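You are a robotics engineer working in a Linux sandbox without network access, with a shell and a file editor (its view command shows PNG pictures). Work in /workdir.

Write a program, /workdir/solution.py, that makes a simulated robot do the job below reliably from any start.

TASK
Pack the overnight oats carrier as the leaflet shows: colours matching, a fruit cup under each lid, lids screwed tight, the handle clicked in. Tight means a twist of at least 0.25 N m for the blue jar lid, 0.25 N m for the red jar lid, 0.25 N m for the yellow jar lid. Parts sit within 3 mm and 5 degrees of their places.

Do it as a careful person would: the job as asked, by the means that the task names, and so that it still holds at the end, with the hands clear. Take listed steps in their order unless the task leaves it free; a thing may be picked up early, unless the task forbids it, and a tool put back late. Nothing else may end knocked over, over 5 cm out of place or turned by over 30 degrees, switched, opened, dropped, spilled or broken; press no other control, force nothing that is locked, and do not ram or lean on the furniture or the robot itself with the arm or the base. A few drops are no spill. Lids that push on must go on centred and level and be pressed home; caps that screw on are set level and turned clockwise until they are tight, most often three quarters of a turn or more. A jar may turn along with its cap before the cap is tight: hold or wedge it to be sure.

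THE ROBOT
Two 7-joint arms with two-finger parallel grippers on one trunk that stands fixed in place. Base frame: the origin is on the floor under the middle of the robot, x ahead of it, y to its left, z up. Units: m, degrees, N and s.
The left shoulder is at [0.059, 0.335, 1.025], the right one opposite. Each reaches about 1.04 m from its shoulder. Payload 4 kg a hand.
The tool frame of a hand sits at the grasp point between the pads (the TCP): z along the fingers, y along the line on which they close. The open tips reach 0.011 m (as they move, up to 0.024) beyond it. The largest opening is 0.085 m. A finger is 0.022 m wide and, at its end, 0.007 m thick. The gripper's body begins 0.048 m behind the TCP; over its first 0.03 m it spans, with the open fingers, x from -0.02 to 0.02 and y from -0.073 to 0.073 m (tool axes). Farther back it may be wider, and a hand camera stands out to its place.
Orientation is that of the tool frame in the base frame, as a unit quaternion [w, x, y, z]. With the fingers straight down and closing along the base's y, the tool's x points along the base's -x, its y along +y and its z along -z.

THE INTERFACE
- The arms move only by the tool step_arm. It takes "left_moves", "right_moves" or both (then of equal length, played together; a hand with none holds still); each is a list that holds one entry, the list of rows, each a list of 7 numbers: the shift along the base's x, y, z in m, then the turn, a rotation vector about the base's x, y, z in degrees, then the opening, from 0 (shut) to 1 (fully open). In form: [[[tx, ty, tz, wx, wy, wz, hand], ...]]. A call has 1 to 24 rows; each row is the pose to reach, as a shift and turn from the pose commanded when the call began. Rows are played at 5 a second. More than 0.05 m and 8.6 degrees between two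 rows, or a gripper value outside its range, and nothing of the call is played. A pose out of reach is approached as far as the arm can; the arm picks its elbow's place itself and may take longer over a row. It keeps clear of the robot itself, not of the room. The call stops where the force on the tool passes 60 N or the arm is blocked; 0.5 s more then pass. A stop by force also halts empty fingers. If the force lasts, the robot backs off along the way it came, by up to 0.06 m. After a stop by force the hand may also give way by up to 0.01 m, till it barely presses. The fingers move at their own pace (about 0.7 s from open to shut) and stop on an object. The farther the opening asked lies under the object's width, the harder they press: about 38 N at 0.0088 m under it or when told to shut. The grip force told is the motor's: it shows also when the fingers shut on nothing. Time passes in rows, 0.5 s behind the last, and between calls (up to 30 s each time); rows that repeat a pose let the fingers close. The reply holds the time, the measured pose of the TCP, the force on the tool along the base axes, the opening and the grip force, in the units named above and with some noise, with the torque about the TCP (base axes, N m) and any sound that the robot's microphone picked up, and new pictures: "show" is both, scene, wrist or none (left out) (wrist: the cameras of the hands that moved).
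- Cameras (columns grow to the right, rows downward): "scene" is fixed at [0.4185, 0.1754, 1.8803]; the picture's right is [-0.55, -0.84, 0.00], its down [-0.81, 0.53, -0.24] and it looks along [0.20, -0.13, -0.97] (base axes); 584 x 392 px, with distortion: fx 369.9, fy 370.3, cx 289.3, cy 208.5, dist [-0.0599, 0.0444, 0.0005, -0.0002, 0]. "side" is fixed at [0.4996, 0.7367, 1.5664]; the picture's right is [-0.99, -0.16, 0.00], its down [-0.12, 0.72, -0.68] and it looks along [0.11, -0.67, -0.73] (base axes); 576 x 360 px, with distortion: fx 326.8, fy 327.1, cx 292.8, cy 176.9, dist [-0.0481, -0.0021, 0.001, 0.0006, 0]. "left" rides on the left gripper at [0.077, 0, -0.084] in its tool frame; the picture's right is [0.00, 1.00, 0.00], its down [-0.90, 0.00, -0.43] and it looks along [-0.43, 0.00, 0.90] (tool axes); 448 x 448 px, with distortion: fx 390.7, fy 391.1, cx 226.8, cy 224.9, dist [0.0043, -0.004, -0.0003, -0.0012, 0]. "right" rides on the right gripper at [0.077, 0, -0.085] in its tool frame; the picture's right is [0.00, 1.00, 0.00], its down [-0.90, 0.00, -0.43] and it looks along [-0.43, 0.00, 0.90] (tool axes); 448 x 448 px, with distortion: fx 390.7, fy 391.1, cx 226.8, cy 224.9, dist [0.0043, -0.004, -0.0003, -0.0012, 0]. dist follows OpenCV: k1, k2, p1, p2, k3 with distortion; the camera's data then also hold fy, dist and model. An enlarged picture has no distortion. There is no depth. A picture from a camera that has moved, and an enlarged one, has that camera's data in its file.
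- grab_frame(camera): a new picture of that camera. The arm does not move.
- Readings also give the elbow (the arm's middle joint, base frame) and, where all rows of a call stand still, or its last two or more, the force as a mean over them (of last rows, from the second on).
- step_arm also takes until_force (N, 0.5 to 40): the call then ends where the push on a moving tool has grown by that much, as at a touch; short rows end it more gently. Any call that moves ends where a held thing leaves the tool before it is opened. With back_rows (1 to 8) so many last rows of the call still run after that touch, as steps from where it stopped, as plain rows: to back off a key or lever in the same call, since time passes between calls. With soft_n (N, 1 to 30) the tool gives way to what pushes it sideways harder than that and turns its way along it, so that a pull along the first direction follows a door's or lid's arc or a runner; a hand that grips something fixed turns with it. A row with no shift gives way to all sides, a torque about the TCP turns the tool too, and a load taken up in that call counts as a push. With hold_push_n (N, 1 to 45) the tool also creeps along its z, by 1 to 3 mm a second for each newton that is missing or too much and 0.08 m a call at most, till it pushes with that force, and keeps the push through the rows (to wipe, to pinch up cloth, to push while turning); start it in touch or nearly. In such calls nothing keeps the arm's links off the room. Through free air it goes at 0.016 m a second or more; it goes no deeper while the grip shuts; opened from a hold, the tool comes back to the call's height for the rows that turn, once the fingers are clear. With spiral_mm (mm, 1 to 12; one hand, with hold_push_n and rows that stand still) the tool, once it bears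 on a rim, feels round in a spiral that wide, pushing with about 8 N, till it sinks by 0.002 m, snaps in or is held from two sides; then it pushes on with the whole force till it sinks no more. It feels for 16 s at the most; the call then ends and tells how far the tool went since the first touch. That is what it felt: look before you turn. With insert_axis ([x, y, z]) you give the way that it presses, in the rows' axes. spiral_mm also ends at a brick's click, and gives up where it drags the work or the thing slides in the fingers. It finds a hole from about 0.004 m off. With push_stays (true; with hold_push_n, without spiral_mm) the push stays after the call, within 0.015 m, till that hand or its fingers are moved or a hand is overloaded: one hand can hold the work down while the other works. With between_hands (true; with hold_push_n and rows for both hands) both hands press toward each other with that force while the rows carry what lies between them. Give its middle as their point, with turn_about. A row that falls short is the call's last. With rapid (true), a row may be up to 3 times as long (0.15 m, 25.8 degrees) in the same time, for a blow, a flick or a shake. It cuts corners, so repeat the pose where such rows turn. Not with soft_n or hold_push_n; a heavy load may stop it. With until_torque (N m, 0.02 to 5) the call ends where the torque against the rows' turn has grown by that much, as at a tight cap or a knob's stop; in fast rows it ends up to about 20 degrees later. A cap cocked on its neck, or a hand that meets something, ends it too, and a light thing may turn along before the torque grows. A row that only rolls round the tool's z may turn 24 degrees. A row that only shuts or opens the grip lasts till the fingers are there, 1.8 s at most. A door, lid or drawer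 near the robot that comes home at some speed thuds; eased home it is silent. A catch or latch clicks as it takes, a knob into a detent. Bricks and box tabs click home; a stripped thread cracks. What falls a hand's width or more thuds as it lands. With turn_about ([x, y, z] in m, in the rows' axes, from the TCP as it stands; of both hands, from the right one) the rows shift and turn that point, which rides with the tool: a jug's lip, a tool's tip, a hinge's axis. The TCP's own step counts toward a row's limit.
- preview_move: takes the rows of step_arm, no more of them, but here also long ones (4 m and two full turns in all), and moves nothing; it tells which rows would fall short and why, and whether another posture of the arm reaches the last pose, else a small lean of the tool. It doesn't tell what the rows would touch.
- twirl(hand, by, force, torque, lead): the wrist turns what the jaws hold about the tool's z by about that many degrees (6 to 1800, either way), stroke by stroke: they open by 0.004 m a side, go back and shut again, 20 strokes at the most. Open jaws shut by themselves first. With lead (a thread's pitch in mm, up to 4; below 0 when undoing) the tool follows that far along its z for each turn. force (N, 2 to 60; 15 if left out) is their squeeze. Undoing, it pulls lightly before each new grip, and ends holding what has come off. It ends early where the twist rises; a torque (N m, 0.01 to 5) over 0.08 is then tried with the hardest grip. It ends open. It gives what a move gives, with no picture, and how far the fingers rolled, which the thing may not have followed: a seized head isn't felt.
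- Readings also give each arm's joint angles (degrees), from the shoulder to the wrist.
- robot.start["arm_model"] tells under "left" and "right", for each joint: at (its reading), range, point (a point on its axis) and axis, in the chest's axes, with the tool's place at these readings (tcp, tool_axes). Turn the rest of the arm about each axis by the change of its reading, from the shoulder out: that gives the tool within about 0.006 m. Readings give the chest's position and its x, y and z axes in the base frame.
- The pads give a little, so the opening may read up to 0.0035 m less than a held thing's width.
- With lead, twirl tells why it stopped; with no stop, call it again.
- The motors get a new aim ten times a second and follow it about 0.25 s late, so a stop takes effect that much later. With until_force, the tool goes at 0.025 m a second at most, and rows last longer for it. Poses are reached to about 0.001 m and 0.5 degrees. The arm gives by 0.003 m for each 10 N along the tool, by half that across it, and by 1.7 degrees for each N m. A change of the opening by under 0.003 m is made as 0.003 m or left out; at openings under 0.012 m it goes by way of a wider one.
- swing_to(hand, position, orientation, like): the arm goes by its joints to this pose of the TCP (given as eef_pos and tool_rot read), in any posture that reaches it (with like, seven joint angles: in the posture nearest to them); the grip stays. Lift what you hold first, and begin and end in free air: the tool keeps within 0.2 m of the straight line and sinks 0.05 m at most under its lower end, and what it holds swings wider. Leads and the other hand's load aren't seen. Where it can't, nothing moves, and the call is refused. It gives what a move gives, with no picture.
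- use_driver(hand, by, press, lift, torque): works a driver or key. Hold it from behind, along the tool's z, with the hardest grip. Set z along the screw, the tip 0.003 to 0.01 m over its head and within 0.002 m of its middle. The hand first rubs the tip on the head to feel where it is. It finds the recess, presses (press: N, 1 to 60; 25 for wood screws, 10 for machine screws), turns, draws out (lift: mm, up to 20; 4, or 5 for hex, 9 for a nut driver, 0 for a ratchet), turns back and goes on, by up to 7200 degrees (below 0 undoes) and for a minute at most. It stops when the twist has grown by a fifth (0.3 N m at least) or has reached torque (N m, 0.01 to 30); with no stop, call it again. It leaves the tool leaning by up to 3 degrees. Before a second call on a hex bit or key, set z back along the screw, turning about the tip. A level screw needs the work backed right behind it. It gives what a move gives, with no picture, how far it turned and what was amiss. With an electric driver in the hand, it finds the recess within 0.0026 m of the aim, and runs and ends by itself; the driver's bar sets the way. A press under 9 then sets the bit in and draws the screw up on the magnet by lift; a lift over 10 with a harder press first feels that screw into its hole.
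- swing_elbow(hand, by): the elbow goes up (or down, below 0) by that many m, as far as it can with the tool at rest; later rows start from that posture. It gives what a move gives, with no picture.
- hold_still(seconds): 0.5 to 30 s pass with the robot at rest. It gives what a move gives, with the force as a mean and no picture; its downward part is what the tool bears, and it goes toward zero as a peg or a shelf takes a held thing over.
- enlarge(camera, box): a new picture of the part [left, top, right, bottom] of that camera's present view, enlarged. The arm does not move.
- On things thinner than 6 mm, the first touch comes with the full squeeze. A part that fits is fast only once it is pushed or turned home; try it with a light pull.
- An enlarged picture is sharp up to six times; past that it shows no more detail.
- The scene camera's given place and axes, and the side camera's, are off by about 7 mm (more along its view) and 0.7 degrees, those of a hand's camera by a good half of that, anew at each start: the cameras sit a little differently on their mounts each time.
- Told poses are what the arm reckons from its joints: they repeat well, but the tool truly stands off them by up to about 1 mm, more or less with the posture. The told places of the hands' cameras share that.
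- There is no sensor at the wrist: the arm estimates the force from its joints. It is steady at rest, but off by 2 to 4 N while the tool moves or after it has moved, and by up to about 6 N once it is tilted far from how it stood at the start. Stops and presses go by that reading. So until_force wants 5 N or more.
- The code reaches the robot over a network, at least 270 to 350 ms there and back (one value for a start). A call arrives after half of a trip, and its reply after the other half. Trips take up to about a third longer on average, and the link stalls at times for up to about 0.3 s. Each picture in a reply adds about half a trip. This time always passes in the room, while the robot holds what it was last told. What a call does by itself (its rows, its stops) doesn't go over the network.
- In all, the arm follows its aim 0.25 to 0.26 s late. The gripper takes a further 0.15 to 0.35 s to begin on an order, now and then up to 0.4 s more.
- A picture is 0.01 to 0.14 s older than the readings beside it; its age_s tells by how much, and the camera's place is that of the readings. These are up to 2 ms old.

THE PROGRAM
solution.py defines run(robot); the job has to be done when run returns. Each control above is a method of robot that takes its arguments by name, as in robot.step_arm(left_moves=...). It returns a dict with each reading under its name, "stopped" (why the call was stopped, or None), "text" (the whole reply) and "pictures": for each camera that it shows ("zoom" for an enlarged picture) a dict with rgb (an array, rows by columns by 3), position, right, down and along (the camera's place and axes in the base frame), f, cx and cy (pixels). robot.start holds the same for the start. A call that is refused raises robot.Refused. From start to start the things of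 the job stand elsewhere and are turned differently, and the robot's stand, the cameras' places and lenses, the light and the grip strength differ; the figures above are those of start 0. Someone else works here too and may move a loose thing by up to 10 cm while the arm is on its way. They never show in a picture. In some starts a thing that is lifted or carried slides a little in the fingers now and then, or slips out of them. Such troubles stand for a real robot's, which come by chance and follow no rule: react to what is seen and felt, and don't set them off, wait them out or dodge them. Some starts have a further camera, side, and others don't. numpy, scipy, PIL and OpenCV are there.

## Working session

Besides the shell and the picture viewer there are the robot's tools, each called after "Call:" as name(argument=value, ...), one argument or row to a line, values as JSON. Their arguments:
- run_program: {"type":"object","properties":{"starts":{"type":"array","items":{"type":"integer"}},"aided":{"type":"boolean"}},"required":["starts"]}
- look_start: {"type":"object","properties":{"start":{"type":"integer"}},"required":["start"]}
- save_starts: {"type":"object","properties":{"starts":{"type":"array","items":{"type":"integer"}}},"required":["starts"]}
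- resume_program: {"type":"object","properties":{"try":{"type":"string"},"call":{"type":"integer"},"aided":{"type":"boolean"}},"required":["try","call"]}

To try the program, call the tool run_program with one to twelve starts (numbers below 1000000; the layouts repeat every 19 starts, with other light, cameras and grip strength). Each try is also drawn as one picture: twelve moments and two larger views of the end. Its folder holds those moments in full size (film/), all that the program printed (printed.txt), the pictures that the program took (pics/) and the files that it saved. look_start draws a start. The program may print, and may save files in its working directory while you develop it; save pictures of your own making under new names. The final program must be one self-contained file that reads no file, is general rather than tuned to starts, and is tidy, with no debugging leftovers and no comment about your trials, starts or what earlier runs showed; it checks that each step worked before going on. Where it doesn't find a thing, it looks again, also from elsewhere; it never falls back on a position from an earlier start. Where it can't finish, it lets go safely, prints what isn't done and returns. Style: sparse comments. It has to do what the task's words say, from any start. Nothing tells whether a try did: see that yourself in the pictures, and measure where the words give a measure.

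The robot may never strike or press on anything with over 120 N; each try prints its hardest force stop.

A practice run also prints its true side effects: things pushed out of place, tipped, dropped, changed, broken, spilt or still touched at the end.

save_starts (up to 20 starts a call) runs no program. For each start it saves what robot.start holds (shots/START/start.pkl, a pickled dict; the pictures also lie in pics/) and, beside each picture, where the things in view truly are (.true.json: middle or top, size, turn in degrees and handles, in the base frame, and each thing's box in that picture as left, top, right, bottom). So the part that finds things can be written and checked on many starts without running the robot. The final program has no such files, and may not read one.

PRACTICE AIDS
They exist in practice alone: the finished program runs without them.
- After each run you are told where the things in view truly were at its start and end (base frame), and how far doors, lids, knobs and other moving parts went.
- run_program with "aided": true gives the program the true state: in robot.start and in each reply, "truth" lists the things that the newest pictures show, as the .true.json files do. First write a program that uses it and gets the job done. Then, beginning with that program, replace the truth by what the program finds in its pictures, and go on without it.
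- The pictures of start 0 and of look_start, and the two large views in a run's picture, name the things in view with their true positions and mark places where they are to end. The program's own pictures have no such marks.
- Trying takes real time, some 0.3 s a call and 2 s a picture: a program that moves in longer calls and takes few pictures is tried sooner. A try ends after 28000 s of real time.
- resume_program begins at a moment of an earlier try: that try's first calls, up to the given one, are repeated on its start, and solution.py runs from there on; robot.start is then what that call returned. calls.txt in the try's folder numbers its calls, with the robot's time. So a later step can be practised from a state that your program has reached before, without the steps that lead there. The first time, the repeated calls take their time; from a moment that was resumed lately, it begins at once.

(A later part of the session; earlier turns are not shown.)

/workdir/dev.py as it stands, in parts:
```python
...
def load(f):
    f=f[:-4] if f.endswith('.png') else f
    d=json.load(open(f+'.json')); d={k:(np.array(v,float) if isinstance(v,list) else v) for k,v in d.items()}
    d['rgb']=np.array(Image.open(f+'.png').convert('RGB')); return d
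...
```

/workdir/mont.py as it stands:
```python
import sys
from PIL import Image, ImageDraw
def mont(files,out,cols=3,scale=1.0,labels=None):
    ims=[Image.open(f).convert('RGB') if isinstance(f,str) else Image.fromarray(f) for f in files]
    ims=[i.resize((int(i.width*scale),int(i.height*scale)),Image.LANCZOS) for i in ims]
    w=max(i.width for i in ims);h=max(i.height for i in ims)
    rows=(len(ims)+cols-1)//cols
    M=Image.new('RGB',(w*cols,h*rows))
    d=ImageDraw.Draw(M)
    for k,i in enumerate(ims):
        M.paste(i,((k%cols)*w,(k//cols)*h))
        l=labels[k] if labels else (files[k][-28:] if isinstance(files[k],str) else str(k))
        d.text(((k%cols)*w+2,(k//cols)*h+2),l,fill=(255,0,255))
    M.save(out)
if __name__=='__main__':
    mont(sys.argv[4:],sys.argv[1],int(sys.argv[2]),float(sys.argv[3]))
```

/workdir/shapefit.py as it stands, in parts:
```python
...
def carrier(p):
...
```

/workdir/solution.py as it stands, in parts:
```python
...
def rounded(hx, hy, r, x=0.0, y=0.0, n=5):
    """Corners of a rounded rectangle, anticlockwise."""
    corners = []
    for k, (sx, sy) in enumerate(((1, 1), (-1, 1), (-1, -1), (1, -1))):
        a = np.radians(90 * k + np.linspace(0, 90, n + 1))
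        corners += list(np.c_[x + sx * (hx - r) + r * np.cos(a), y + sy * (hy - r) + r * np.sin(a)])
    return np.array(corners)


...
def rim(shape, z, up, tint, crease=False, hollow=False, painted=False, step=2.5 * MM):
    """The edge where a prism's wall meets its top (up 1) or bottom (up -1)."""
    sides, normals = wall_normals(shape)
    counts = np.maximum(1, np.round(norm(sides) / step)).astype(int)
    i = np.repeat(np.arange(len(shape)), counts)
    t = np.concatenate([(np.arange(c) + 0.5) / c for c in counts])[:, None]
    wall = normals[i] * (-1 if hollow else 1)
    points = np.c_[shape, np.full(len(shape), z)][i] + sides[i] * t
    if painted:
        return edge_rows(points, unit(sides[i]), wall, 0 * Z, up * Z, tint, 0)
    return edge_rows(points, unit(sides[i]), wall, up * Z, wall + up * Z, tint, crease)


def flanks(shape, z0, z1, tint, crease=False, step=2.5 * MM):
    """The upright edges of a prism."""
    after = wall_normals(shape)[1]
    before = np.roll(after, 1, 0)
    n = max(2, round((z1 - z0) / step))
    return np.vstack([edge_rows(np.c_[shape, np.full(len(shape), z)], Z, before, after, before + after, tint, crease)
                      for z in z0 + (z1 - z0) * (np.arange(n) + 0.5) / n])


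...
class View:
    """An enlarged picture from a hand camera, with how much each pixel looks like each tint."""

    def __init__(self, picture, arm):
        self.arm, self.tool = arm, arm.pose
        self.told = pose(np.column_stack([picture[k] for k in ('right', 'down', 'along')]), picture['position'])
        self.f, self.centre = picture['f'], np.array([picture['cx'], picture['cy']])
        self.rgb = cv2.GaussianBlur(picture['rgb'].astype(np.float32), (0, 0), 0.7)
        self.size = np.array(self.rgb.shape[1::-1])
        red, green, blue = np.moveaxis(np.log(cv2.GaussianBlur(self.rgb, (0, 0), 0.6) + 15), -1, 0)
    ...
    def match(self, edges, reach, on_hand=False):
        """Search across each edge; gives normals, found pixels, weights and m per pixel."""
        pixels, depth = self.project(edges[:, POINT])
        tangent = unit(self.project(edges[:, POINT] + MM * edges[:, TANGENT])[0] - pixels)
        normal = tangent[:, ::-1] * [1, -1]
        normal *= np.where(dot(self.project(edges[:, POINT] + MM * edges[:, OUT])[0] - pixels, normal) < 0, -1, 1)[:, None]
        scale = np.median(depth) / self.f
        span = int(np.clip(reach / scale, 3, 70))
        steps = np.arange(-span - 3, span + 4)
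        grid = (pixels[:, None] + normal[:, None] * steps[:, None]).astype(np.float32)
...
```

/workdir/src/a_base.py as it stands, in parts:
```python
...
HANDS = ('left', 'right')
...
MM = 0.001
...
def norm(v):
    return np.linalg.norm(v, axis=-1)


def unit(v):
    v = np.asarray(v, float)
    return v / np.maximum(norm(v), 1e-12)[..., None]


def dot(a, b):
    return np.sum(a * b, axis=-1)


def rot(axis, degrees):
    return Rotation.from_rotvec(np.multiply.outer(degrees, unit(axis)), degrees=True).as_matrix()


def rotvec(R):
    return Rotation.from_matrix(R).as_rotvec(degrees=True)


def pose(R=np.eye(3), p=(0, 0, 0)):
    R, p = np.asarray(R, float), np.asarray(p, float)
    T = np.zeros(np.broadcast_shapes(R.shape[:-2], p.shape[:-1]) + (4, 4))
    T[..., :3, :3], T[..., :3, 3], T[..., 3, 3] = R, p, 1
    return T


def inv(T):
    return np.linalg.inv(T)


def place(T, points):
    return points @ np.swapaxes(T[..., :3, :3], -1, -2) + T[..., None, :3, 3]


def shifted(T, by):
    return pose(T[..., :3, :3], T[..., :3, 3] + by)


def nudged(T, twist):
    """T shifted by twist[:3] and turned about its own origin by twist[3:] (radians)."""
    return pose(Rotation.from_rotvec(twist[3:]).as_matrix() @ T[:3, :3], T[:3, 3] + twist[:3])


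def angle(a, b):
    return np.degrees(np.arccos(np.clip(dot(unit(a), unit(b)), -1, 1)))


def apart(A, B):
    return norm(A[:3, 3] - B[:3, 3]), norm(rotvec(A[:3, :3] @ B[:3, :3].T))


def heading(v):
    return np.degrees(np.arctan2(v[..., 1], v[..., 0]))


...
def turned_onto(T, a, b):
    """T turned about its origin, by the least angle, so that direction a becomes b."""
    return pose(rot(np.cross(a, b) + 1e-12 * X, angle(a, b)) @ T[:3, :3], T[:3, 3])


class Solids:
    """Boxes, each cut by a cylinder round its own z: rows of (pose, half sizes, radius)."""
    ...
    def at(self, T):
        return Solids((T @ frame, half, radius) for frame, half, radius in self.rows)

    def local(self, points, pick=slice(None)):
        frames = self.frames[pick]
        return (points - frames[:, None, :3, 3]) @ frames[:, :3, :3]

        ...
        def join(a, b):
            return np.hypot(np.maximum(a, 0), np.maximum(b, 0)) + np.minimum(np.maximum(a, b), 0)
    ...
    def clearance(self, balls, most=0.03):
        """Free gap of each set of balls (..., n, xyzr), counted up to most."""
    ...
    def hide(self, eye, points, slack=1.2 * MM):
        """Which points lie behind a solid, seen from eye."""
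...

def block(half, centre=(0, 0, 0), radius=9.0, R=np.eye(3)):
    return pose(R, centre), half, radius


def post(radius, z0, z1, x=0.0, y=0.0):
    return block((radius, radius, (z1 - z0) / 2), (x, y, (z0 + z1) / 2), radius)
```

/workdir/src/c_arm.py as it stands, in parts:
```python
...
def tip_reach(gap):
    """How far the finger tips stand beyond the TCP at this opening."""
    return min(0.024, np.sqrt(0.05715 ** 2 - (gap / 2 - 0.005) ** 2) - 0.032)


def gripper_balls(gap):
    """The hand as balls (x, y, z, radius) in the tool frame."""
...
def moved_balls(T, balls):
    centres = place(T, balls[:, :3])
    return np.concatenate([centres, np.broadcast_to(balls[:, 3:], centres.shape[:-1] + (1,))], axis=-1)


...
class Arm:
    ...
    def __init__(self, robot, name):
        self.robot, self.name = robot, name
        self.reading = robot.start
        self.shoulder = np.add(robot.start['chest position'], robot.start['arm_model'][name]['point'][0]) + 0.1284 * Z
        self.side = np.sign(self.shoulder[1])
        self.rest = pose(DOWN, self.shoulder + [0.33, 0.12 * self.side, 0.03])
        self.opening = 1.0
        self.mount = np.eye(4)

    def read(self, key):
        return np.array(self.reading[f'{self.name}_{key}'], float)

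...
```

```bash
cd /workdir
cp -r src src_old && python3 - <<'E'
s=open('src/a_base.py').read()
s=s.replace('''def angle(a, b):''','''def twist_to(A, B):
    """The twist that nudges A onto B."""
    return np.r_[B[:3, 3] - A[:3, 3], np.radians(rotvec(B[:3, :3] @ A[:3, :3].T))]


def angle(a, b):''')
s=s.replace('''    def local(self, points''','''    def scaled(self, factor):
        return Solids((pose(frame[:3, :3], frame[:3, 3] * factor), np.multiply(half, factor), radius * factor)
                      for frame, half, radius in self.rows)

    def corners(self, grow=0.0):
        """For each solid, points that span it."""
        ring = rot(Z, np.arange(0, 360, 22.5)) @ X
        spans = []
        for frame, half, radius in zip(self.frames, self.half + grow, self.radius + grow):
            flat = np.clip(ring * 9, -half, half)
            flat = ring * radius if radius <= half[:2].min() else flat * np.minimum(1, radius / norm(flat))[:, None]
            spans.append(place(frame, np.vstack([flat + half * Z, flat - half * Z])))
        return spans

    def local(self, points''')
s=s.replace("radius=9.0, R","radius=9e3, R")
s=s.rstrip()+'''


def rod(radius, a, b):
    a, b = np.array(a, float), np.array(b, float)
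    return block((radius, radius, norm(b - a) / 2), (a + b) / 2, radius, turned_onto(np.eye(4), Z, b - a)[:3, :3])


'''
open('src/a_base.py','w').write(s)
E
cat > src/b_vision.py <<'E'
# ---------------------------------------------------------------- outlines and their fit to pictures

PLAIN, RED, BLUE, YELLOW, CYAN, GREY, SLATE, LIGHT, DARK, OWN = range(10)
# Columns of an edge table: point, tangent, normals of both faces, outward direction, tint, crease flag.
POINT, TANGENT, FACE_A, FACE_B, OUT = (slice(i, i + 3) for i in range(0, 15, 3))
TINT, CREASE = 15, 16
COARSE, NEAR, FINE = (np.array(reaches) * MM for reaches in ((12, 8, 5, 3, 1.5), (6, 3, 1.5), (3, 1.5, 1)))


def rounded(hx, hy, r, n=5):
    """Corners of a rounded rectangle, anticlockwise."""
    corners = []
    for k, (sx, sy) in enumerate(((1, 1), (-1, 1), (-1, -1), (1, -1))):
        a = np.radians(90 * k + np.linspace(0, 90, n + 1))
        corners += list(np.c_[sx * (hx - r) + r * np.cos(a), sy * (hy - r) + r * np.sin(a)])
    return np.array(corners)


def box(hx, hy, x=0.0, y=0.0):
    return np.array([(x + hx, y + hy), (x - hx, y + hy), (x - hx, y - hy), (x + hx, y - hy)])


def oval(rx, ry=None, x=0.0, y=0.0, n=40):
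    a = np.linspace(0, 2 * np.pi, n, endpoint=False)
    return np.c_[x + rx * np.cos(a), y + (ry or rx) * np.sin(a)]


def edge_rows(*columns):
    n = len(columns[0])
    return np.hstack([np.broadcast_to(c, (n, 3 if i < 5 else 1)) for i, c in enumerate(columns)])


def wall_normals(shape):
    sides = np.c_[np.roll(shape, -1, 0) - shape, np.zeros(len(shape))]
    return sides, unit(np.cross(sides, Z))


def rim(shape, z, up, tint, crease=False, hollow=False, painted=False, step=3.0):
    """The edge where a prism's wall meets its top (up 1) or bottom (up -1)."""
    sides, normals = wall_normals(shape)
    counts = np.maximum(1, np.round(norm(sides) / step)).astype(int)
    i = np.repeat(np.arange(len(shape)), counts)
    t = np.concatenate([(np.arange(c) + 0.5) / c for c in counts])[:, None]
    wall = normals[i] * (-1 if hollow else 1)
    points = np.c_[shape, np.full(len(shape), z)][i] + sides[i] * t
    if painted:
        return edge_rows(points, unit(sides[i]), wall, 0 * Z, up * Z, tint, 0)
    return edge_rows(points, unit(sides[i]), wall, up * Z, wall + up * Z, tint, crease)


def flanks(shape, z0, z1, tint, step=3.0):
    """The upright edges of a prism."""
    after = wall_normals(shape)[1]
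    before = np.roll(after, 1, 0)
    n = max(2, round((z1 - z0) / step))
    return np.vstack([edge_rows(np.c_[shape, np.full(len(shape), z)], Z, before, after, before + after, tint, 0)
                      for z in z0 + (z1 - z0) * (np.arange(n) + 0.5) / n])


def prism(shape, z0, z1, tint, crease=False):
    return np.vstack([rim(shape, z0, -1, tint), rim(shape, z1, 1, tint, crease), flanks(shape, z0, z1, tint)])


def moved_edges(T, edges):
    out = edges.copy()
    out[:, :15] = (edges[:, :15].reshape(-1, 5, 3) @ T[:3, :3].T).reshape(-1, 15)
    out[:, POINT] += T[:3, 3]
    return out


def is_tinted(edges):
    return (edges[:, TINT] > PLAIN) & (edges[:, TINT] < LIGHT)


def ramp(value, low, high):
    return np.clip((value - low) / (high - low), 0, 1)


class Outline:
    """The edges of a thing, and the solids with which it blocks the sight."""

    def __init__(self, edges, opaque, on_hand=False):
        self.edges, self.opaque, self.on_hand = edges, opaque, on_hand


class View:
    """An enlarged picture from a hand camera, with how much each pixel looks like each tint."""

    def __init__(self, picture, arm):
        self.arm, self.tool, self.gap = arm, arm.pose, arm.gap
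        self.told = pose(np.column_stack([picture[k] for k in ('right', 'down', 'along')]), picture['position'])
        self.f, self.centre = picture['f'], np.array([picture['cx'], picture['cy']])
        self.rgb = cv2.GaussianBlur(picture['rgb'].astype(np.float32), (0, 0), 0.7)
        self.size = np.array(self.rgb.shape[1::-1])
        red, green, blue = np.moveaxis(np.log(cv2.GaussianBlur(self.rgb, (0, 0), 0.6) + 15), -1, 0)
        u, v = red - green, blue - green
        yellow = -v - 1.7 * u
        wood = (u > 0) & (u < 0.35) & (v < -0.08) & (v > -0.6)
        if wood.mean() > 0.05:
            yellow -= np.clip(np.percentile(yellow[wood], 65), -0.15, 0.2)
        grey = ramp(v - u, -0.26, -0.14)
        self.tints = np.array([0 * u, ramp(u + 0.3 * np.minimum(v, 0), 0.35, 0.6), ramp(v - 0.3 * u, 0.22, 0.42),
                               ramp(np.minimum(yellow, -v - 0.2), 0.12, 0.32), ramp(-u - np.maximum(v, 0), 0.15, 0.3),
                               grey, grey * ramp(np.percentile(red, 75) - red, 0.2, 0.4)])
        self.recalibrate()

    def recalibrate(self):
        self.pose = self.told @ self.arm.mount
        self.eye = self.pose[:3, 3]
        self.clear = np.ones(self.size[::-1], np.uint8)
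        balls = moved_balls(self.tool, gripper_balls(self.gap))
        for centre, depth, radius in zip(*self.project(balls[:, :3]), balls[:, 3]):
            if depth > 0.045:
                cv2.circle(self.clear, tuple(centre.astype(int)), int(self.f * (radius * 1.1 + MM) / depth), 0, -1)

    def project(self, points):
        c = (points - self.eye) @ self.pose[:3, :3]
        return c[..., :2] / np.maximum(c[..., 2:], 1e-3) * self.f + self.centre, c[..., 2]

    def on_level(self, pixel, z):
        ray = self.pose[:3, :3] @ np.r_[(pixel - self.centre) / self.f, 1]
        return self.eye + ray * (z - self.eye[2]) / min(ray[2], -1e-3)

    def shows(self, points, on_hand=False):
        pixels, depth = self.project(points)
        inside = np.all((pixels > 4) & (pixels < self.size - 5), axis=-1) & (depth > 0.03)
        column, row = np.clip(pixels, 0, self.size - 1).astype(int).T
        return inside & ((self.clear[row, column] > 0) | on_hand)

    def visible(self, outline, T, others):
        """The edges that this view should show of an outline at pose T."""
        sight = unit(place(inv(T), self.eye[None]) - outline.edges[:, POINT])
        a, b = dot(sight, outline.edges[:, FACE_A]), dot(sight, outline.edges[:, FACE_B])
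        crease = (a > 0.1) & (b > 0.1) & (outline.edges[:, CREASE] > 0)
        keep = np.where(outline.edges[:, FACE_B].any(axis=1), (a > 0) != (b > 0), a > 0.2) | crease
        edges = moved_edges(T, outline.edges[keep])
        edges[crease[keep], TINT] = PLAIN
        edges = edges[self.shows(edges[:, POINT], outline.on_hand)]
        edges = edges[~outline.opaque.hide(place(inv(T), self.eye[None])[0], place(inv(T), edges[:, POINT]))]
        return edges[~others.hide(self.eye, edges[:, POINT])]

    def patches(self, tint, explained):
        """Outlines of the patches of a tint that lie outside the explained solids."""
        mask = (self.tints[tint] > 0.5).astype(np.uint8) & self.clear
        for corners in explained.corners(2 * MM):
            pixels, depth = self.project(corners)
            if depth.min() > 0.02:
                cv2.fillConvexPoly(mask, cv2.convexHull(pixels.astype(np.int32)), 0)
        mask = cv2.morphologyEx(mask, cv2.MORPH_OPEN, np.ones((2, 2), np.uint8))
        contours = cv2.findContours(mask, cv2.RETR_EXTERNAL, cv2.CHAIN_APPROX_SIMPLE)[0]
        return [contour[:, 0] - 0.5 for contour in contours if cv2.contourArea(contour) > 80]

    def match(self, edges, reach, on_hand=False):
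        """Search across each edge; gives normals, found pixels, weights and m per pixel."""
        pixels, depth = self.project(edges[:, POINT])
        tangent = unit(self.project(edges[:, POINT] + MM * edges[:, TANGENT])[0] - pixels)
        normal = tangent[:, ::-1] * [1, -1]
        normal[dot(self.project(edges[:, POINT] + MM * edges[:, OUT])[0] - pixels, normal) < 0] *= -1
        scale = np.median(depth) / self.f
        span = int(np.clip(reach / scale, 3, 70))
        steps = np.arange(-span - 3, span + 4)
        grid = (pixels[:, None] + normal[:, None] * steps[:, None]).astype(np.float32)

        def sample(image):
            return sum(cv2.remap(image, (grid + k * tangent[:, None]).astype(np.float32), None, cv2.INTER_LINEAR,
                                 borderMode=cv2.BORDER_REPLICATE) for k in (-1.5, 0, 1.5)) / 3
        profile = sample(self.rgb)
        change = (profile[:, 4:-2] - profile[:, 2:-4]) / 2
        slope = norm(change)
        tint = edges[:, TINT].astype(int)
        fall = np.ones_like(slope)
        for t in np.unique(tint):
            if t in (LIGHT, DARK):
                fall[tint == t] = change[tint == t].sum(-1) * (1 if t == DARK else -1) > 0
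            elif t != PLAIN:
                p = sample(self.tints[t])[tint == t]
                fall[tint == t] = (p[:, :-6] + p[:, 1:-5] - p[:, 5:-1] - p[:, 6:]) / 2
        peak = np.zeros_like(slope, bool)
        peak[:, 1:-1] = (slope[:, 1:-1] >= slope[:, :-2]) & (slope[:, 1:-1] > slope[:, 2:])
        free = (cv2.remap(self.clear, grid[:, 3:-3], None, cv2.INTER_NEAREST) > 0) | on_hand
        score = (peak & free & (fall > 0.3) & (slope > 3.5)) * np.minimum(fall, 0.7) * np.sqrt(slope)
        score = score * np.exp(-0.7 * (steps[3:-3] / span) ** 2)
        best, row = np.clip(score.argmax(1), 1, 2 * span - 1), np.arange(len(edges))
        a, b, c = slope[row, best - 1], slope[row, best], slope[row, best + 1]
        offset = best - span + np.clip(0.5 * (a - c) / np.minimum(a - 2 * b + c, -1e-6), -1, 1)
        weight = (score[row, best] > 0) * np.where(is_tinted(edges), 1, np.minimum(b / 20, 0.6))
        return normal, pixels + normal * offset[:, None], weight, scale


class Fit:
    """A fitted pose, its information matrix, and how many of the edges due were found."""

    def __init__(self, T, information, counts):
        self.pose, self.information = T, information
        counts = np.array(counts, float).reshape(-1, 4)
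        self.due, self.found, plain_due, plain_found = counts.sum(0)
        self.share = (self.found + plain_found / 2) / (self.due + plain_due / 2 + 4)
        self.evidence = 2 * (self.found + plain_found) - self.due - plain_due
        self.witnesses = int(np.sum((counts[:, 1] >= 8) & (counts[:, 1] > 0.4 * counts[:, 0])))


def fit_outline(outline, T, views, others, reaches, spread=(30, 30, 30, 30, 30, 30), axes=np.eye(3)):
    """Move T till the edges lie on the pictures'; spread (mm, degrees along axes) holds it near T."""
    start, frame = T, np.kron(np.eye(2), axes.T)
    stiffness = frame.T @ np.diag(np.r_[np.multiply(spread[:3], MM), np.radians(spread[3:])] ** -2.0) @ frame
    for reach in reaches:
        seen = []
        for view in views:
            edges = view.visible(outline, T, others)
            if reach > 3.5 * MM and is_tinted(edges).any():
                edges = edges[is_tinted(edges)]
            if len(edges):
                seen.append((view, place(inv(T), edges[:, POINT]), is_tinted(edges),
                             *view.match(edges, reach, outline.on_hand)))
        for _ in range(3):
            H, g, counts = stiffness.copy(), stiffness @ twist_to(T, start), []
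            for view, local, tinted, normal, found, weight, scale in seen:
                points = place(T, local)
                pixels, depth = view.project(points)
                error = dot(found - pixels, normal) * scale
                along = np.c_[normal, -dot(normal, pixels - view.centre) / view.f] @ view.pose[:3, :3].T
                along *= (view.f * scale / np.maximum(depth, 0.02))[:, None]
                J = np.c_[along, np.cross(points - T[:3, 3], along)]
                w = weight / (1 + (error / max(reach / 2.5, 0.8 * scale)) ** 2) ** 2
                w *= 20 / max(len(w), 60) / (0.1 * MM + 0.3 * scale) ** 2
                H += J.T @ (J * w[:, None])
                g += J.T @ (w * error)
                hit = (weight > 0) & (np.abs(error) < 0.6 * MM + 0.9 * scale)
                counts.append((tinted.sum(), hit[tinted].sum(), (~tinted).sum(), hit[~tinted].sum()))
            T = nudged(T, np.linalg.solve(H, g))
    return Fit(T, H, counts)


E
cat > src/d_parts.py <<'E'
# ---------------------------------------------------------------- the kit (sizes in mm)

COLOURS = {'blue': BLUE, 'red': RED, 'yellow': YELLOW}
PITCH, FLOOR, POCKET_X, TUBE_X, SLOT_X, SLOT_Y, SOCKET_Y = 78, 6, -24, 23, 53, 48, 124
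FINGER_ROOM = 3.5 * MM


def pinches(width, closing, approach, points, tilts, bites, cost=0.0):
    """Grasps (tool pose, width, cost) with the tips a bite beyond a point, tilted about the closing line."""
    grasps = []
    for point, tilt, bite, side in itertools.product(points, tilts, bites, (1, -1)):
        z = rot(closing, tilt) @ approach
        x = np.cross(closing, z)
        aside = 4 * np.sin(np.radians(2 * tilt)) * (bite < 8)
        centre = (point + z * bite - x * aside) * MM - z * tip_reach(width * MM)
        T = pose(np.column_stack([side * x, side * np.array(closing), z]), centre)
        grasps.append((T, width * MM, cost + (max(bites) - bite) / 30 + norm(np.subtract(point, points[0])) / 60))
    return grasps


class Kind:
    """A sort of part: how it looks, the room it takes, how it rests and how it may be held."""

    def __init__(self, edges, solids, opaque=None, centre=(0, 0, 0), turns=(np.eye(3),), rests=((Z, 360),),
                 twin=None, grasps=(), depth=0, squeeze=9, tint=OWN):
        self.edges = np.vstack(edges)
        self.edges[:, POINT] *= MM
        self.solids, self.opaque = Solids(solids).scaled(MM), Solids(solids if opaque is None else opaque).scaled(MM)
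        self.hull = np.vstack(self.solids.corners())
        self.centre, self.depth, self.squeeze, self.tint = np.multiply(centre, MM), depth * MM, squeeze * MM, tint
        self.turns = pose(np.array(turns))
        self.rests = [(turned_onto(np.eye(4), up, Z), period) for up, period in rests]
        self.twin = None if twin is None else pose(rot(twin, 180), self.centre - rot(twin, 180) @ self.centre)
        kept = []
        for T, width, cost in grasps:
            alike = kept and np.abs(self.turns[:, None] @ np.array([k[0] for k in kept]) - T).max((2, 3)).min() < 1e-5
            if not alike and self.solids.clearance(moved_balls(T, gripper_balls(width + 2 * FINGER_ROOM))) > 2 * MM:
                kept.append((T, width, cost))
        self.grasps, self.widths, self.costs = (np.array([k[i] for k in kept]) for i in range(3))


def carrier_kind():
    edges, solids = [rim(box(70, 138), FLOOR, 1, DARK, step=9), rim(box(70, 138), 0, -1, DARK, step=9)], []

    def pocket(hx, hy, x, y, tint):
        for z, up in ((26, 1), (FLOOR + 0.5, -1)):
            edges.append(rim(box(hx + 3, hy + 3, x, y), z, up, tint, step=5))
            edges.append(rim(box(hx, hy, x, y), z, up, tint, hollow=True, step=5))
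        for s in (1, -1):
            solids.append(block((1.5, hy + 3, 13), (x + s * (hx + 1.5), y, 13)))
            solids.append(block((hx + 3, 1.5, 13), (x, y + s * (hy + 1.5), 13)))

    def tube(bore, x, y, z, tint):
        edges.append(prism(oval(10.5, None, x, y, 20), FLOOR + 0.5, z, tint))
        edges.append(rim(oval(bore, None, x, y, 16), z, 1, LIGHT, crease=True, hollow=True))
        solids.append(post(10.5, 0, z, x, y))
    for tint, row in zip(COLOURS.values(), (1, 0, -1)):
        pocket(26.2, 26.2, POCKET_X, row * PITCH, tint)
        tube(6.6, TUBE_X, row * PITCH, 34, tint)
    for side in (1, -1):
        pocket(10.1, 36.15, SLOT_X, side * SLOT_Y, LIGHT)
        tube(6.35, 0, side * SOCKET_Y, 28, LIGHT)
    return Kind(edges, solids + [block((70, 138, FLOOR / 2), (0, 0, FLOOR / 2))],
                grasps=[(pose(rot(Z, yaw)) @ T, width, cost) for yaw in range(0, 0) for T, width, cost in ()])


def jar_kind():
    band = rounded(25.2, 25.2, 8.4)
    return Kind([rim(band, 28, -1, OWN, painted=True), rim(band, 40, 1, OWN, painted=True), flanks(band, 28, 40, OWN),
                 prism(rounded(23.1, 23.1, 7.7), 3, 46, PLAIN, crease=True)],
                [block((25.5, 25.5, 27.5), (0, 0, 27.5), 32.5), post(23.3, 55, 70)],
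                opaque=[block((22.8, 22.8, 21.3), (0, 0, 24.5), 29), block((25, 25, 6), (0, 0, 34), 31.5)],
                centre=(0, 0, 34), turns=rot(Z, [0, 90, 180, 270]), rests=((Z, 90), (X, 360), (-Z, 90)), twin=X,
                grasps=pinches(50, Y, -Z, [(0, 0, 34), (0, 0, 42), (0, 0, 48)], range(-135, 136, 15), (16, 6)), depth=20)


def cup_kind():
    return Kind([prism(oval(22.45), 14, 26, OWN, crease=True), rim(oval(20.6), 26, 1, PLAIN, crease=True, hollow=True),
                 flanks(oval(18), 0, 14, OWN), rim(oval(18), 0, -1, OWN)],
                [post(22.5, 14, 26), post(18, 0, 14)], centre=(0, 0, 15), turns=rot(Z, np.arange(0, 360, 15)),
                rests=((Z, 15), (-Z, 15), (rot(Y, -18) @ X, 360)), twin=X,
                grasps=pinches(45, Y, -Z, [(0, 0, 21), (0, 0, 22.5)], range(-135, 136, 15), (5.5,)), depth=14, squeeze=4)


def lid_kind():
    return Kind([rim(oval(28.8), 0, -1, OWN), rim(oval(28.3), 28.5, 1, OWN, crease=True), flanks(oval(29), 2, 26, OWN),
                 rim(oval(24.5), 0, -1, PLAIN, crease=True, hollow=True)],
                [post(29, 0, 29)], opaque=[post(28, 0.5, 28)], centre=(0, 0, 14.3), turns=rot(Z, np.arange(0, 360, 15)),
                rests=((Z, 15), (-Z, 15), (X, 360)), twin=X,
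                grasps=pinches(57, Y, -Z, [(0, 0, 15), (0, 0, 19)], range(-135, 136, 15), (9, 5)), depth=14)


def pack_kind():
    half, r = np.array([35, 9, 29]), 2.5
    edges = [moved_edges(pose(np.roll(np.eye(3), k, 0)), flanks(rounded(a, b, r, 3), r - c, c - r, OWN))
             for k in range(3) for a, b, c in [np.roll(half, -k)]]
    around = range(-90, 91, 15)
    return Kind(edges, [block(half)], opaque=[block(half - 1)], turns=[np.eye(3), *rot(np.eye(3), 180)],
                rests=((Z, 180), (Y, 180), (X, 180)),
                grasps=pinches(18, Y, -Z, [(0, 0, 8), (0, 0, 14)], around, (8,))
                + pinches(70, X, -Z, [(0, 0, 6), (0, 0, 14)], around, (10, 3), 0.3)
                + pinches(58, Z, -X, [(6, 0, 0)], around, (10, 3), 0.3), depth=20)


def spoon_kind():
    bowl = pose(rot(Y, -90), (-3, 0, 87))
    return Kind([flanks(oval(6, n=24), 0, 62, OWN), rim(oval(6, n=16), 0, -1, OWN),
                 moved_edges(bowl, np.vstack([rim(oval(17, 12, n=30), 0, 1, OWN), rim(oval(17, 12, n=30), -1, -1, OWN)]))],
                [post(6, 0, 72), block((3, 12, 17), (0, 0, 87))], opaque=[post(5.8, 0, 62), post(4, 62, 72)],
                centre=(0, 0, 55), rests=((Z, 360), (X, 360), (-X, 360)), twin=Z,
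                grasps=pinches(6, X, -Z, [(0, 0, 88), (0, 0, 93)], range(-60, 61, 10), (10,))
                + pinches(12, Y, -Z, [(0, 0, 52)], range(-120, 121, 15), (5,), 1.0), depth=28)


def handle_kind():
    bend = [(0, SOCKET_Y - 30 + 30 * np.cos(a), 105 + 30 * np.sin(a)) for a in np.radians(np.linspace(0, 90, 5))]
    line = np.array([(0, SOCKET_Y, 0), *bend, (0, 45, 135)])
    tubes = [rod(6, a * flip, b * flip) for a, b in zip(line, line[1:]) for flip in ((1, 1, 1), (1, -1, 1))]
    sleeve = rod(10, (0, -45, 135), (0, 45, 135))
    edges = [moved_edges(frame, flanks(oval(6, n=24), -half[2], half[2], GREY, step=5)) for frame, half, _ in tubes]
    grasps = [grasp for roll in range(-90, 91, 10) for grasp in pinches(
        20, rot(Y, roll) @ X, rot(Y, roll) @ -Z, [(0, 0, 135)], (0, -20, 20), (12,), abs(roll) / 90)]
    return Kind(edges + [moved_edges(sleeve[0], prism(oval(10, n=24), -45, 45, SLATE))], tubes + [sleeve],
                centre=(0, 0, 135), turns=rot(Z, [0, 180]), rests=((Z, 180), (X, 360)), grasps=grasps, depth=22, tint=SLATE)


def pad_outline(gap):
    """The far edges and tips of both finger pads, in the tool frame."""
    pad = rim(rounded(11.2, 30, 5.6, 4), 0, 1, DARK, step=2)
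    pad = pad[(pad[:, 1] > -4) & ((pad[:, 0] < 0) | (pad[:, 1] > 28))]
    pad[:, POINT], pad[:, OUT], pad[:, FACE_A], pad[:, FACE_B] = pad[:, POINT] * MM, pad[:, FACE_A], Z, -Z
    sides = [pose(rot(X, 90), (0, s * (gap / 2 + 0.2 * MM), tip_reach(gap) - 29.6 * MM)) for s in (1, -1)]
    return Outline(np.vstack([moved_edges(side, pad) for side in sides]), Solids([]), on_hand=True)


class Part(Outline):
    """One thing of the kit; seat is its place in the carrier's frame."""

    def __init__(self, name, kind, tint=None, seat=(0, 0, 0)):
        self.name, self.kind, self.tint = name, kind, tint or kind.tint
        super().__init__(kind.edges.copy(), kind.opaque)
        self.edges[self.edges[:, TINT] == OWN, TINT] = self.tint
        self.seat = pose(p=np.multiply(seat, MM))
        self.pose = None
        self.packed = False

    @property
    def middle(self):
        return place(self.pose, self.kind.centre[None])[0]

    @property
    def solids(self):
        return self.kind.solids.at(self.pose)


def kit():
    """The parts in the leaflet's order."""
    jar, cup, lid, pack, spoon = jar_kind(), cup_kind(), lid_kind(), pack_kind(), spoon_kind()

    def three(noun, kind, x, z):
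        return [Part(f'{colour} {noun}', kind, tint, (x, row * PITCH, FLOOR + z))
                for (colour, tint), row in zip(COLOURS.items(), (1, 0, -1))]
    packs = [Part(f'{hand} ice pack', pack, CYAN, (SLOT_X, side * SLOT_Y, FLOOR + 29)) for hand, side in zip(HANDS, (1, -1))]
    for part in packs:
        part.seat[:3, :3] = rot(Z, 90)
    return (three('jar', jar, POCKET_X, 0) + three('cup', cup, POCKET_X, 56) + three('lid', lid, POCKET_X, 56) + packs
            + three('spoon', spoon, TUBE_X, 0) + [Part('handle', handle_kind(), seat=(0, 0, FLOOR))])


E
cat > src/e_find.py <<'E'
# ---------------------------------------------------------------- calibration and search

LEVEL = (30, 30, 30, 0.3, 0.3, 30)
COMPASS = (rot(Z, np.arange(0, 360, 30)) @ X)[:, :2]


def spot_carrier(carrier, view):
    """The best fit of the carrier to three patches in a row: blue, red and yellow."""
    centres = [[patch.mean(0) for patch in view.patches(tint, Solids([]))] for tint in COLOURS.values()]
    fits = []
    for trio in itertools.product(*centres):
        blue, red, yellow = (view.on_level(pixel, view.eye[2] - 1) - view.eye for pixel in trio)
        drop = 2 * PITCH * MM / norm(blue - yellow)
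        if norm((blue + yellow) / 2 - red) < 0.12 * norm(blue - yellow) and 0.15 < drop < 0.7:
            R = rot(Z, heading(blue - yellow) - 90)
            guess = pose(R, view.eye + drop * (blue + yellow) / 2 - R @ np.multiply((POCKET_X, 0, 20), MM))
            fits.append(fit_outline(carrier, guess, [view], Solids([]), np.r_[0.02, COARSE], LEVEL))
    return max((fit for fit in fits if fit.share > 0.5), key=lambda fit: fit.evidence, default=None)


def calibrate(arm, carrier, views):
    """Correct the camera's mount so that views of the carrier and of the finger pads agree."""
    for reaches in (np.r_[0.016, COARSE], NEAR, FINE):
        sightings = []
        for view in views:
            pads = fit_outline(pad_outline(view.gap), view.tool, [view], Solids([]), reaches, (8, 8, 8, 0.5, 0.5, 0.5))
            seen = fit_outline(carrier, carrier.pose, [view], Solids([]), reaches, (20, 20, 20, 1, 1, 2))
            for fit, fixed, play in ((pads, view.tool, 0.25), (seen, None, 0.4)):
                if fit.share > 0.5:
                    noise = inv(fit.information) + np.diag(np.r_[[play * MM] * 3, np.radians([0.06] * 3)] ** 2)
                    sightings.append((view, fit.pose, fixed, np.linalg.cholesky(inv(noise)).T))

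        def unpack(x):
            return arm.mount @ nudged(np.eye(4), x[:6] * MM), nudged(carrier.pose, np.r_[x[6:9], 0, 0, x[9]] * MM)

        def residuals(x):
            mount, T = unpack(x)
            return np.concatenate([x / 30] + [
                weight @ twist_to(seen, view.pose @ inv(view.told @ mount) @ (T if fixed is None else fixed))
                for view, seen, fixed, weight in sightings])
        arm.mount, carrier.pose = unpack(least_squares(residuals, np.zeros(10), loss='soft_l1').x)
        for view in views:
            view.recalibrate()
    return sum(fixed is None for _, _, fixed, _ in sightings) >= 3


def guesses(part, view, known, bench):
    """Resting poses of the part that would explain a patch, each with how far its outline is off."""
    explained = sum((thing.solids for thing in known if part.tint in thing.edges[:, TINT]), Solids([]))
    stances = [pose(rot(Z, yaw)) @ rest for rest, period in part.kind.rests for yaw in range(0, period, 15)]
    tinted = Outline(part.edges[part.edges[:, TINT] == part.tint], part.opaque)
    for patch in view.patches(part.tint, explained):
        middle = (patch.min(0) + patch.max(0)) / 2
        extents = ((patch - middle) @ COMPASS.T).max(0)
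        for stance in stances:
            centre = stance[:3, :3] @ part.kind.centre
            height = centre[2] - place(stance, part.kind.hull)[:, 2].min()
            spot = view.on_level(middle, bench.top + height)
            if not bench.holds(spot):
                continue
            T = shifted(stance, view.on_level(middle, bench.level(spot) + height) - centre)
            pixels, depth = view.project(view.visible(tinted, T, Solids([]))[:, POINT])
            if len(pixels) > 8:
                drawn = (pixels.min(0) + pixels.max(0)) / 2
                misfit = np.abs(((pixels - drawn) @ COMPASS.T).max(0) - extents).mean() * depth.mean() / view.f
                level = place(T, part.kind.centre[None])[0, 2]
                yield misfit, shifted(T, view.on_level(middle, level) - view.on_level(drawn, level))


def search(part, views, known, bench, tries=12):
    """The best fit of a part to the views, or None."""
    others = sum((thing.opaque.at(thing.pose) for thing in known), Solids([]))
    taken = sum((thing.solids for thing in known), Solids([]))
    ranked = sorted((guess for view in views for guess in guesses(part, view, known, bench)), key=lambda guess: guess[0])
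    fits, tried = [], []
    for misfit, T in ranked:
        if len(tried) == tries or misfit > 8 * MM or (len(tried) > 2 and any(fit.share > 0.7 for fit in fits)):
            break
        if any(shift < 0.008 and turn < 20 for shift, turn in (apart(T, U) for U in tried)):
            continue
        tried.append(T)
        fit = fit_outline(part, fit_outline(part, T, views, others, COARSE[:3], (15, 15, 8, 12, 12, 15)).pose, views, others, NEAR)
        if part.kind.twin is not None and fit.share > 0.3:
            fit = max(fit, fit_outline(part, fit.pose @ part.kind.twin, views, others, NEAR), key=lambda f: f.evidence)
        lowest = place(fit.pose, part.kind.hull)[:, 2].min()
        free = taken.clearance(moved_balls(fit.pose, np.r_[part.kind.centre, 0][None])) > 0
        if fit.share > 0.45 and fit.witnesses >= 2 and free and -0.008 < lowest - bench.table < 0.13:
            fits.append(fit)
    return max(fits, key=lambda fit: fit.evidence, default=None)


class Bench:
    """The table, the board on it, the leaflet behind and the counter beside, in the board's frame."""

    def __init__(self, T):
        self.pose, self.top, self.table = T, T[2, 3], T[2, 3] - 15 * MM
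        self.solids = Solids([block((120, 430, 20), (0, 0, -20)), block((500, 800, 20), (200, 0, -35)),
                              block((120, 300, 200), (305, 0, 140), R=rot(Y, 20)),
                              block((500, 300, 200), (-460, 890, -20))]).scaled(MM).at(T)

    def local(self, point):
        return place(inv(self.pose), point[None])[0] / MM

    def spot(self, x, y, z=0.0):
        return place(self.pose, np.multiply([(x, y, z)], MM))[0]

    def holds(self, point):
        x, y, _ = self.local(point)
        return -240 < x < 230 and abs(y) < 600

    def level(self, point):
        x, y, _ = self.local(point)
        return self.top if abs(x) < 120 and abs(y) < 430 else self.table


E
cat > off.py <<'E'
import pickle,sys,glob,time,json
exec(''.join(l for f in sorted(glob.glob('src/[a-e]*.py')) for l in open(f) if '#DBG' not in l))
from mont import mont
np.set_printoptions(suppress=True,linewidth=200)
class FA:
    def __init__(s): s.mount=np.eye(4)
def views_of(run,arms=None):
    D=pickle.load(open(f'runs/{run}/log.pkl','rb')); arms=arms or {h:FA() for h in HANDS}; V=[]
    for l in D['log']:
        a=arms[l['hand']]; a.pose=l['tool']; a.gap=l['gap']; v=View(l['pic'],a); v.tag=l['tag']; v.hand=l['hand']; V.append(v)
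    return V,arms,D['truth']
def draw(v,items,others=Solids([]),k=2,mask=False):
    im=cv2.resize(v.rgb.astype(np.uint8),None,fx=k,fy=k,interpolation=cv2.INTER_CUBIC)
    if mask: cv2.drawContours(im,[c*k for c in cv2.findContours(1-v.clear,cv2.RETR_LIST,cv2.CHAIN_APPROX_NONE)[0]],-1,(0,255,255),1)
    for sh,T in items:
        e=v.visible(sh,T,sum((o.opaque.at(U) for o,U in items if o is not sh),others))
        if len(e):
            n,f,w,s=v.match(e,.0015,sh.on_hand); p=v.project(e[:,POINT])[0]
            for a,b,c in zip(p,f,w): cv2.circle(im,tuple(((a+.5)*k).astype(int)),1,(0,255,0) if c>0 and norm(a-b)*s<.0006+.9*s else (255,0,255),-1)
    return im
def truth_of(p,tr):
    key={'jar':'oats','pack':'ice'}.get(p.name.split()[-1],p.name.split()[-1]); c=p.name.split()[0]
    c={'blue':'blue','red':'rasp','yellow':'banana'}[c] if key=='cup' else '' if key in('ice','handle') else c
    L=[t for t in tr if key in t['name'] and t['name'].startswith(c)]
    return min(L,key=lambda t:norm(t['centre']-p.middle)) if L and p.pose is not None else None
def box_centre(p):
    h=p.kind.hull; return place(p.pose,((h.min(0)+h.max(0))/2)[None])[0]
E
cat > t10.py <<'E'
from off import *
t0=time.time(); parts=kit(); ck=carrier_kind(); print('kit',time.time()-t0,[(p.name,len(p.kind.grasps),len(p.edges)) for p in parts[::3]+parts[-1:]])
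ims=[]
for s in (0,10,15,2):
    V,arms,tr=views_of(f'007_start{s}'); C=Part('carrier',ck); t0=time.time()
    print([None if f is None else (f.pose[:3,3].round(3).tolist(),round(float(f.share),2)) for f in [spot_carrier(C,v) for v in V if v.tag=='cal']])
    C.pose=turned_onto((T:=spot_carrier(C,V[0]).pose),T[:3,2],Z)
    for h in HANDS:
        ok=calibrate(arms[h],C,[v for v in V if v.tag=='cal' and v.hand==h]); print(s,h,ok,C.pose[:3,3].round(4),rotvec(C.pose[:3,:3]).round(2),np.round(arms[h].mount[:3,3]/MM,1),rotvec(arms[h].mount[:3,:3]).round(2))
    for v in V: v.recalibrate()
    print('time',time.time()-t0)
    B=Bench(shifted(C.pose,.039*X)); known=[C]
    for p in parts: p.pose=None
    for p in parts[6:9]+parts[3:6]+parts[9:11]+parts[:3]+parts[11:]:
        t0=time.time(); f=search(p,V,known,B)
        if f is None: print(p.name,'NOT FOUND',round(time.time()-t0,1)); continue
        p.pose=f.pose; known.append(p); t=truth_of(p,tr)
        print(p.name.ljust(15),round(f.share,2),f.witnesses,((box_centre(p)-t['centre'])/MM).round(1),t['tilt'],angle(p.pose[:3,2],Z).round(1),heading(p.pose[:3,0]).round(),round(time.time()-t0,1))
    ims+=[draw(V[i],[(p,p.pose) for p in known]+[(pad_outline(V[i].gap),V[i].tool)],k=1) for i in(0,5,7,12)]
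mont(ims,'v/a.png',4)
E
python3 t10.py
```

```text
kit 0.22516894340515137 [('blue jar', 108, 680), ('blue cup', 38, 520), ('blue lid', 75, 480), ('left ice pack', 104, 704), ('red spoon', 76, 580), ('handle', 57, 2640)]
[([0.665, -0.046, 0.745], 0.78), ([0.664, -0.056, 0.747], 0.82), ([0.661, -0.048, 0.744], 0.81), ([0.669, -0.048, 0.748], 0.81), ([0.66, -0.045, 0.753], 0.85), ([0.656, -0.05, 0.753], 0.89), ([0.665, -0.049, 0.754], 0.91), ([0.656, -0.046, 0.75], 0.86)]
0 left True [ 0.6617 -0.0493  0.7537] [ 0.   -0.    0.04] [ 0.2  3.2 -8.9] [-0.04  0.45 -0.07]
0 right True [ 0.6602 -0.0499  0.7536] [ 0.   -0.    0.08] [ 5.  -3.  -0.7] [-0.45 -0.04  0.1 ]
time 1.844904899597168
blue lid        0.96 4 [-0.6 -0.3  0.8] 0 1.1 11.0 0.4
red lid         0.94 5 [-1.5 -0.   0.3] 23 22.4 -7.0 0.5
yellow lid      0.83 4 [-0.7 -0.4  1.3] 0 1.4 2.0 0.6
blue cup        0.81 6 [ 0.1  1.7 -1. ] 0 4.7 -5.0 0.5
red cup         0.79 5 [-0.1  1.2 -0.9] 0 2.1 -13.0 0.5
yellow cup      0.8 4 [-0.   1.6 -1. ] 0 3.4 -13.0 0.6
left ice pack   0.96 4 [-0.6  0.  -0.7] 0 0.4 87.0 0.5
right ice pack  0.91 4 [0.3 1.  0.5] 0 0.4 10.0 0.5
blue jar        0.61 2 [0.2 1.8 0.5] 0 2.2 84.0 1.2
red jar         0.64 3 [-6.4  1.1  0.5] 89 93.4 105.0 1.2
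yellow jar NOT FOUND 2.0
blue spoon      0.57 4 [-2.   0.2 18.1] 0 2.6 -27.0 1.3
red spoon       0.6 4 [-0.8  0.2 -2.3] 0 1.2 -0.0 1.3
yellow spoon    0.72 8 [-0.8  1.  17.7] 0 1.5 -31.0 1.8
handle NOT FOUND 5.7
[([0.662, 0.098, 0.754], 0.89), ([0.659, 0.099, 0.755], 0.89), ([0.663, 0.102, 0.754], 0.9), ([0.661, 0.103, 0.763], 0.88), ([0.659, 0.098, 0.763], 0.91), ([0.661, 0.097, 0.762], 0.92), ([0.657, 0.104, 0.761], 0.86)]
10 left True [0.6608 0.1006 0.7537] [-0.   -0.    0.05] [-1.1  0.7  0.3] [-0.16 -0.19  0.01]
10 right True [0.6606 0.1006 0.754 ] [-0.   -0.    0.01] [0.3 0.6 8.7] [-0.1   0.33 -0.29]
time 1.7483129501342773
blue lid        0.97 4 [-1.1  0.7  0.7] 23 23.7 -6.0 0.5
red lid         0.96 4 [-0.6  0.7  1. ] 0 1.3 7.0 0.5
yellow lid      0.85 6 [-0.5  0.6  1. ] 0 1.1 4.0 0.6
blue cup        0.74 6 [-0.6  0.9  0.5] 0 2.9 16.0 0.6
red cup         0.88 5 [-0.7  0.5  0.6] 0 0.7 47.0 0.5
yellow cup      0.85 4 [-0.3  0.5 -1.3] 0 6.9 50.0 0.6
left ice pack   0.98 5 [-0.3  0.7  0.2] 0 0.7 81.0 0.7
right ice pack  0.9 9 [-0.2  0.7  0.9] 0 0.4 -10.0 0.6
blue jar        0.9 3 [-0.6 -0.5  0.8] 89 90.9 99.0 0.4
red jar         0.88 4 [-0.4  0.4  0.3] 27 26.9 39.0 0.5
yellow jar NOT FOUND 1.7
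blue spoon      0.58 4 [-1.4  1.4 18.9] 0 1.8 11.0 1.4
red spoon       0.56 4 [-0.6  0.9 -1.2] 0 0.9 -2.0 1.2
yellow spoon    0.62 5 [-0.3  0.4 -2.3] 0 1.0 2.0 1.8
handle NOT FOUND 5.4
[([0.661, 0.048, 0.746], 0.83), None, ([0.665, 0.047, 0.746], 0.88), ([0.662, 0.05, 0.745], 0.87), ([0.662, 0.049, 0.75], 0.89), ([0.661, 0.053, 0.751], 0.93), ([0.661, 0.05, 0.749], 0.92), ([0.663, 0.049, 0.75], 0.9)]
15 left True [0.661  0.0508 0.7534] [-0.   -0.   -0.03] [-2.1 -2.8 -8.1] [-0.39 -0.13  0.31]
15 right True [0.6603 0.0501 0.7541] [-0.   -0.    0.03] [ 1.6 -0.3 -4.6] [-0.26 -0.42 -0.22]
time 1.9348933696746826
blue lid        0.95 6 [-0.7  0.4  0.9] 0 1.5 6.0 0.5
red lid         0.89 4 [-0.8  0.3  1.3] 0 1.2 26.0 0.5
yellow lid      0.93 5 [-0.9  0.1  0.7] 0 0.9 -1.0 0.6
blue cup        0.63 4 [ 3.8  0.7 -2.8] 32 37.8 -56.0 1.3
red cup         0.86 5 [-0.7  1.2 -0.4] 0 0.6 -37.0 0.5
yellow cup      0.77 4 [ 0.3  1.6 -2.2] 0 8.9 -31.0 0.6
left ice pack   0.99 4 [-0.7  0.6  0.6] 0 0.7 59.0 0.5
right ice pack  0.93 4 [ 0.3  0.7 -0.8] 0 0.5 87.0 0.4
blue jar NOT FOUND 1.2
red jar         0.87 4 [0.  1.1 0.3] 89 89.9 61.0 0.5
yellow jar      0.85 7 [-0.4  0.9 -0.3] 0 0.2 43.0 1.0
blue spoon      0.49 4 [-0.6  0.3 -2.2] 0 1.2 1.0 1.5
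red spoon       0.6 4 [-0.8  0.4 -1.3] 0 1.2 1.0 1.3
yellow spoon    0.75 7 [-0.6  0.4 17.7] 0 1.0 -9.0 0.9
handle NOT FOUND 5.5
[None, ([0.662, 0.002, 0.755], 0.89), ([0.662, 0.0, 0.757], 0.9), ([0.66, -0.0, 0.756], 0.88), ([0.667, 0.0, 0.744], 0.86), ([0.662, 0.008, 0.749], 0.89), ([0.665, -0.002, 0.743], 0.9), ([0.669, 0.002, 0.746], 0.84)]Traceback (most recent call last):
  File "/workdir/t10.py", line 7, in <module>
    C.pose=turned_onto((T:=spot_carrier(C,V[0]).pose),T[:3,2],Z)
                           ^^^^^^^^^^^^^^^^^^^^^^^^^
AttributeError: 'NoneType' object has no attribute 'pose'
```

```bash
cd /workdir && sed -i 's/spot_carrier(C,V\[0\])/spot_carrier(C,V[2])/' t10.py && python3 t10.py | tail -19
```

```text
[None, ([0.662, 0.002, 0.755], 0.89), ([0.662, 0.0, 0.757], 0.9), ([0.66, -0.0, 0.756], 0.88), ([0.667, 0.0, 0.744], 0.86), ([0.662, 0.008, 0.749], 0.89), ([0.665, -0.002, 0.743], 0.9), ([0.669, 0.002, 0.746], 0.84)]
2 left True [0.6621 0.0004 0.754 ] [ 0.   -0.    0.02] [0.8 0.2 2.2] [ 0.19 -0.17 -0.03]
2 right True [0.6619 0.0002 0.7532] [ 0.   -0.   -0.15] [ 2.3  2.7 -8.9] [-0.44 -0.38 -0.11]
time 1.615992784500122
blue lid        0.87 4 [0.4 1.1 0.2] 0 2.4 -9.0 0.5
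red lid         0.91 4 [ 0.8  0.5 -0.3] 0 0.9 -13.0 0.4
yellow lid      0.9 5 [0.8 0.8 0.8] 0 0.7 2.0 0.6
blue cup        0.74 6 [ 1.4  0.5 -0.5] 0 5.0 -4.0 0.6
red cup         0.83 5 [1.3 0.9 0. ] 0 1.8 -5.0 0.4
yellow cup      0.84 4 [ 1.4  1.  -1.5] 0 8.4 -6.0 0.6
left ice pack   0.92 6 [0.8 0.6 0.2] 0 0.3 -3.0 0.5
right ice pack  0.99 4 [1.6 0.8 0.6] 90 91.0 2.0 0.4
blue jar        0.84 5 [1.4 1.1 1. ] 89 89.9 -74.0 0.5
red jar         0.8 2 [0.8 0.6 0.8] 0 1.0 29.0 0.5
yellow jar NOT FOUND 2.1
blue spoon      0.52 4 [ 0.2  0.4 17.4] 0 2.6 149.0 1.4
red spoon       0.59 3 [ 1.   1.1 17.1] 0 0.7 -1.0 1.3
yellow spoon    0.71 7 [ 0.9  0.8 17.5] 0 1.7 -42.0 2.0
handle NOT FOUND 5.6
```

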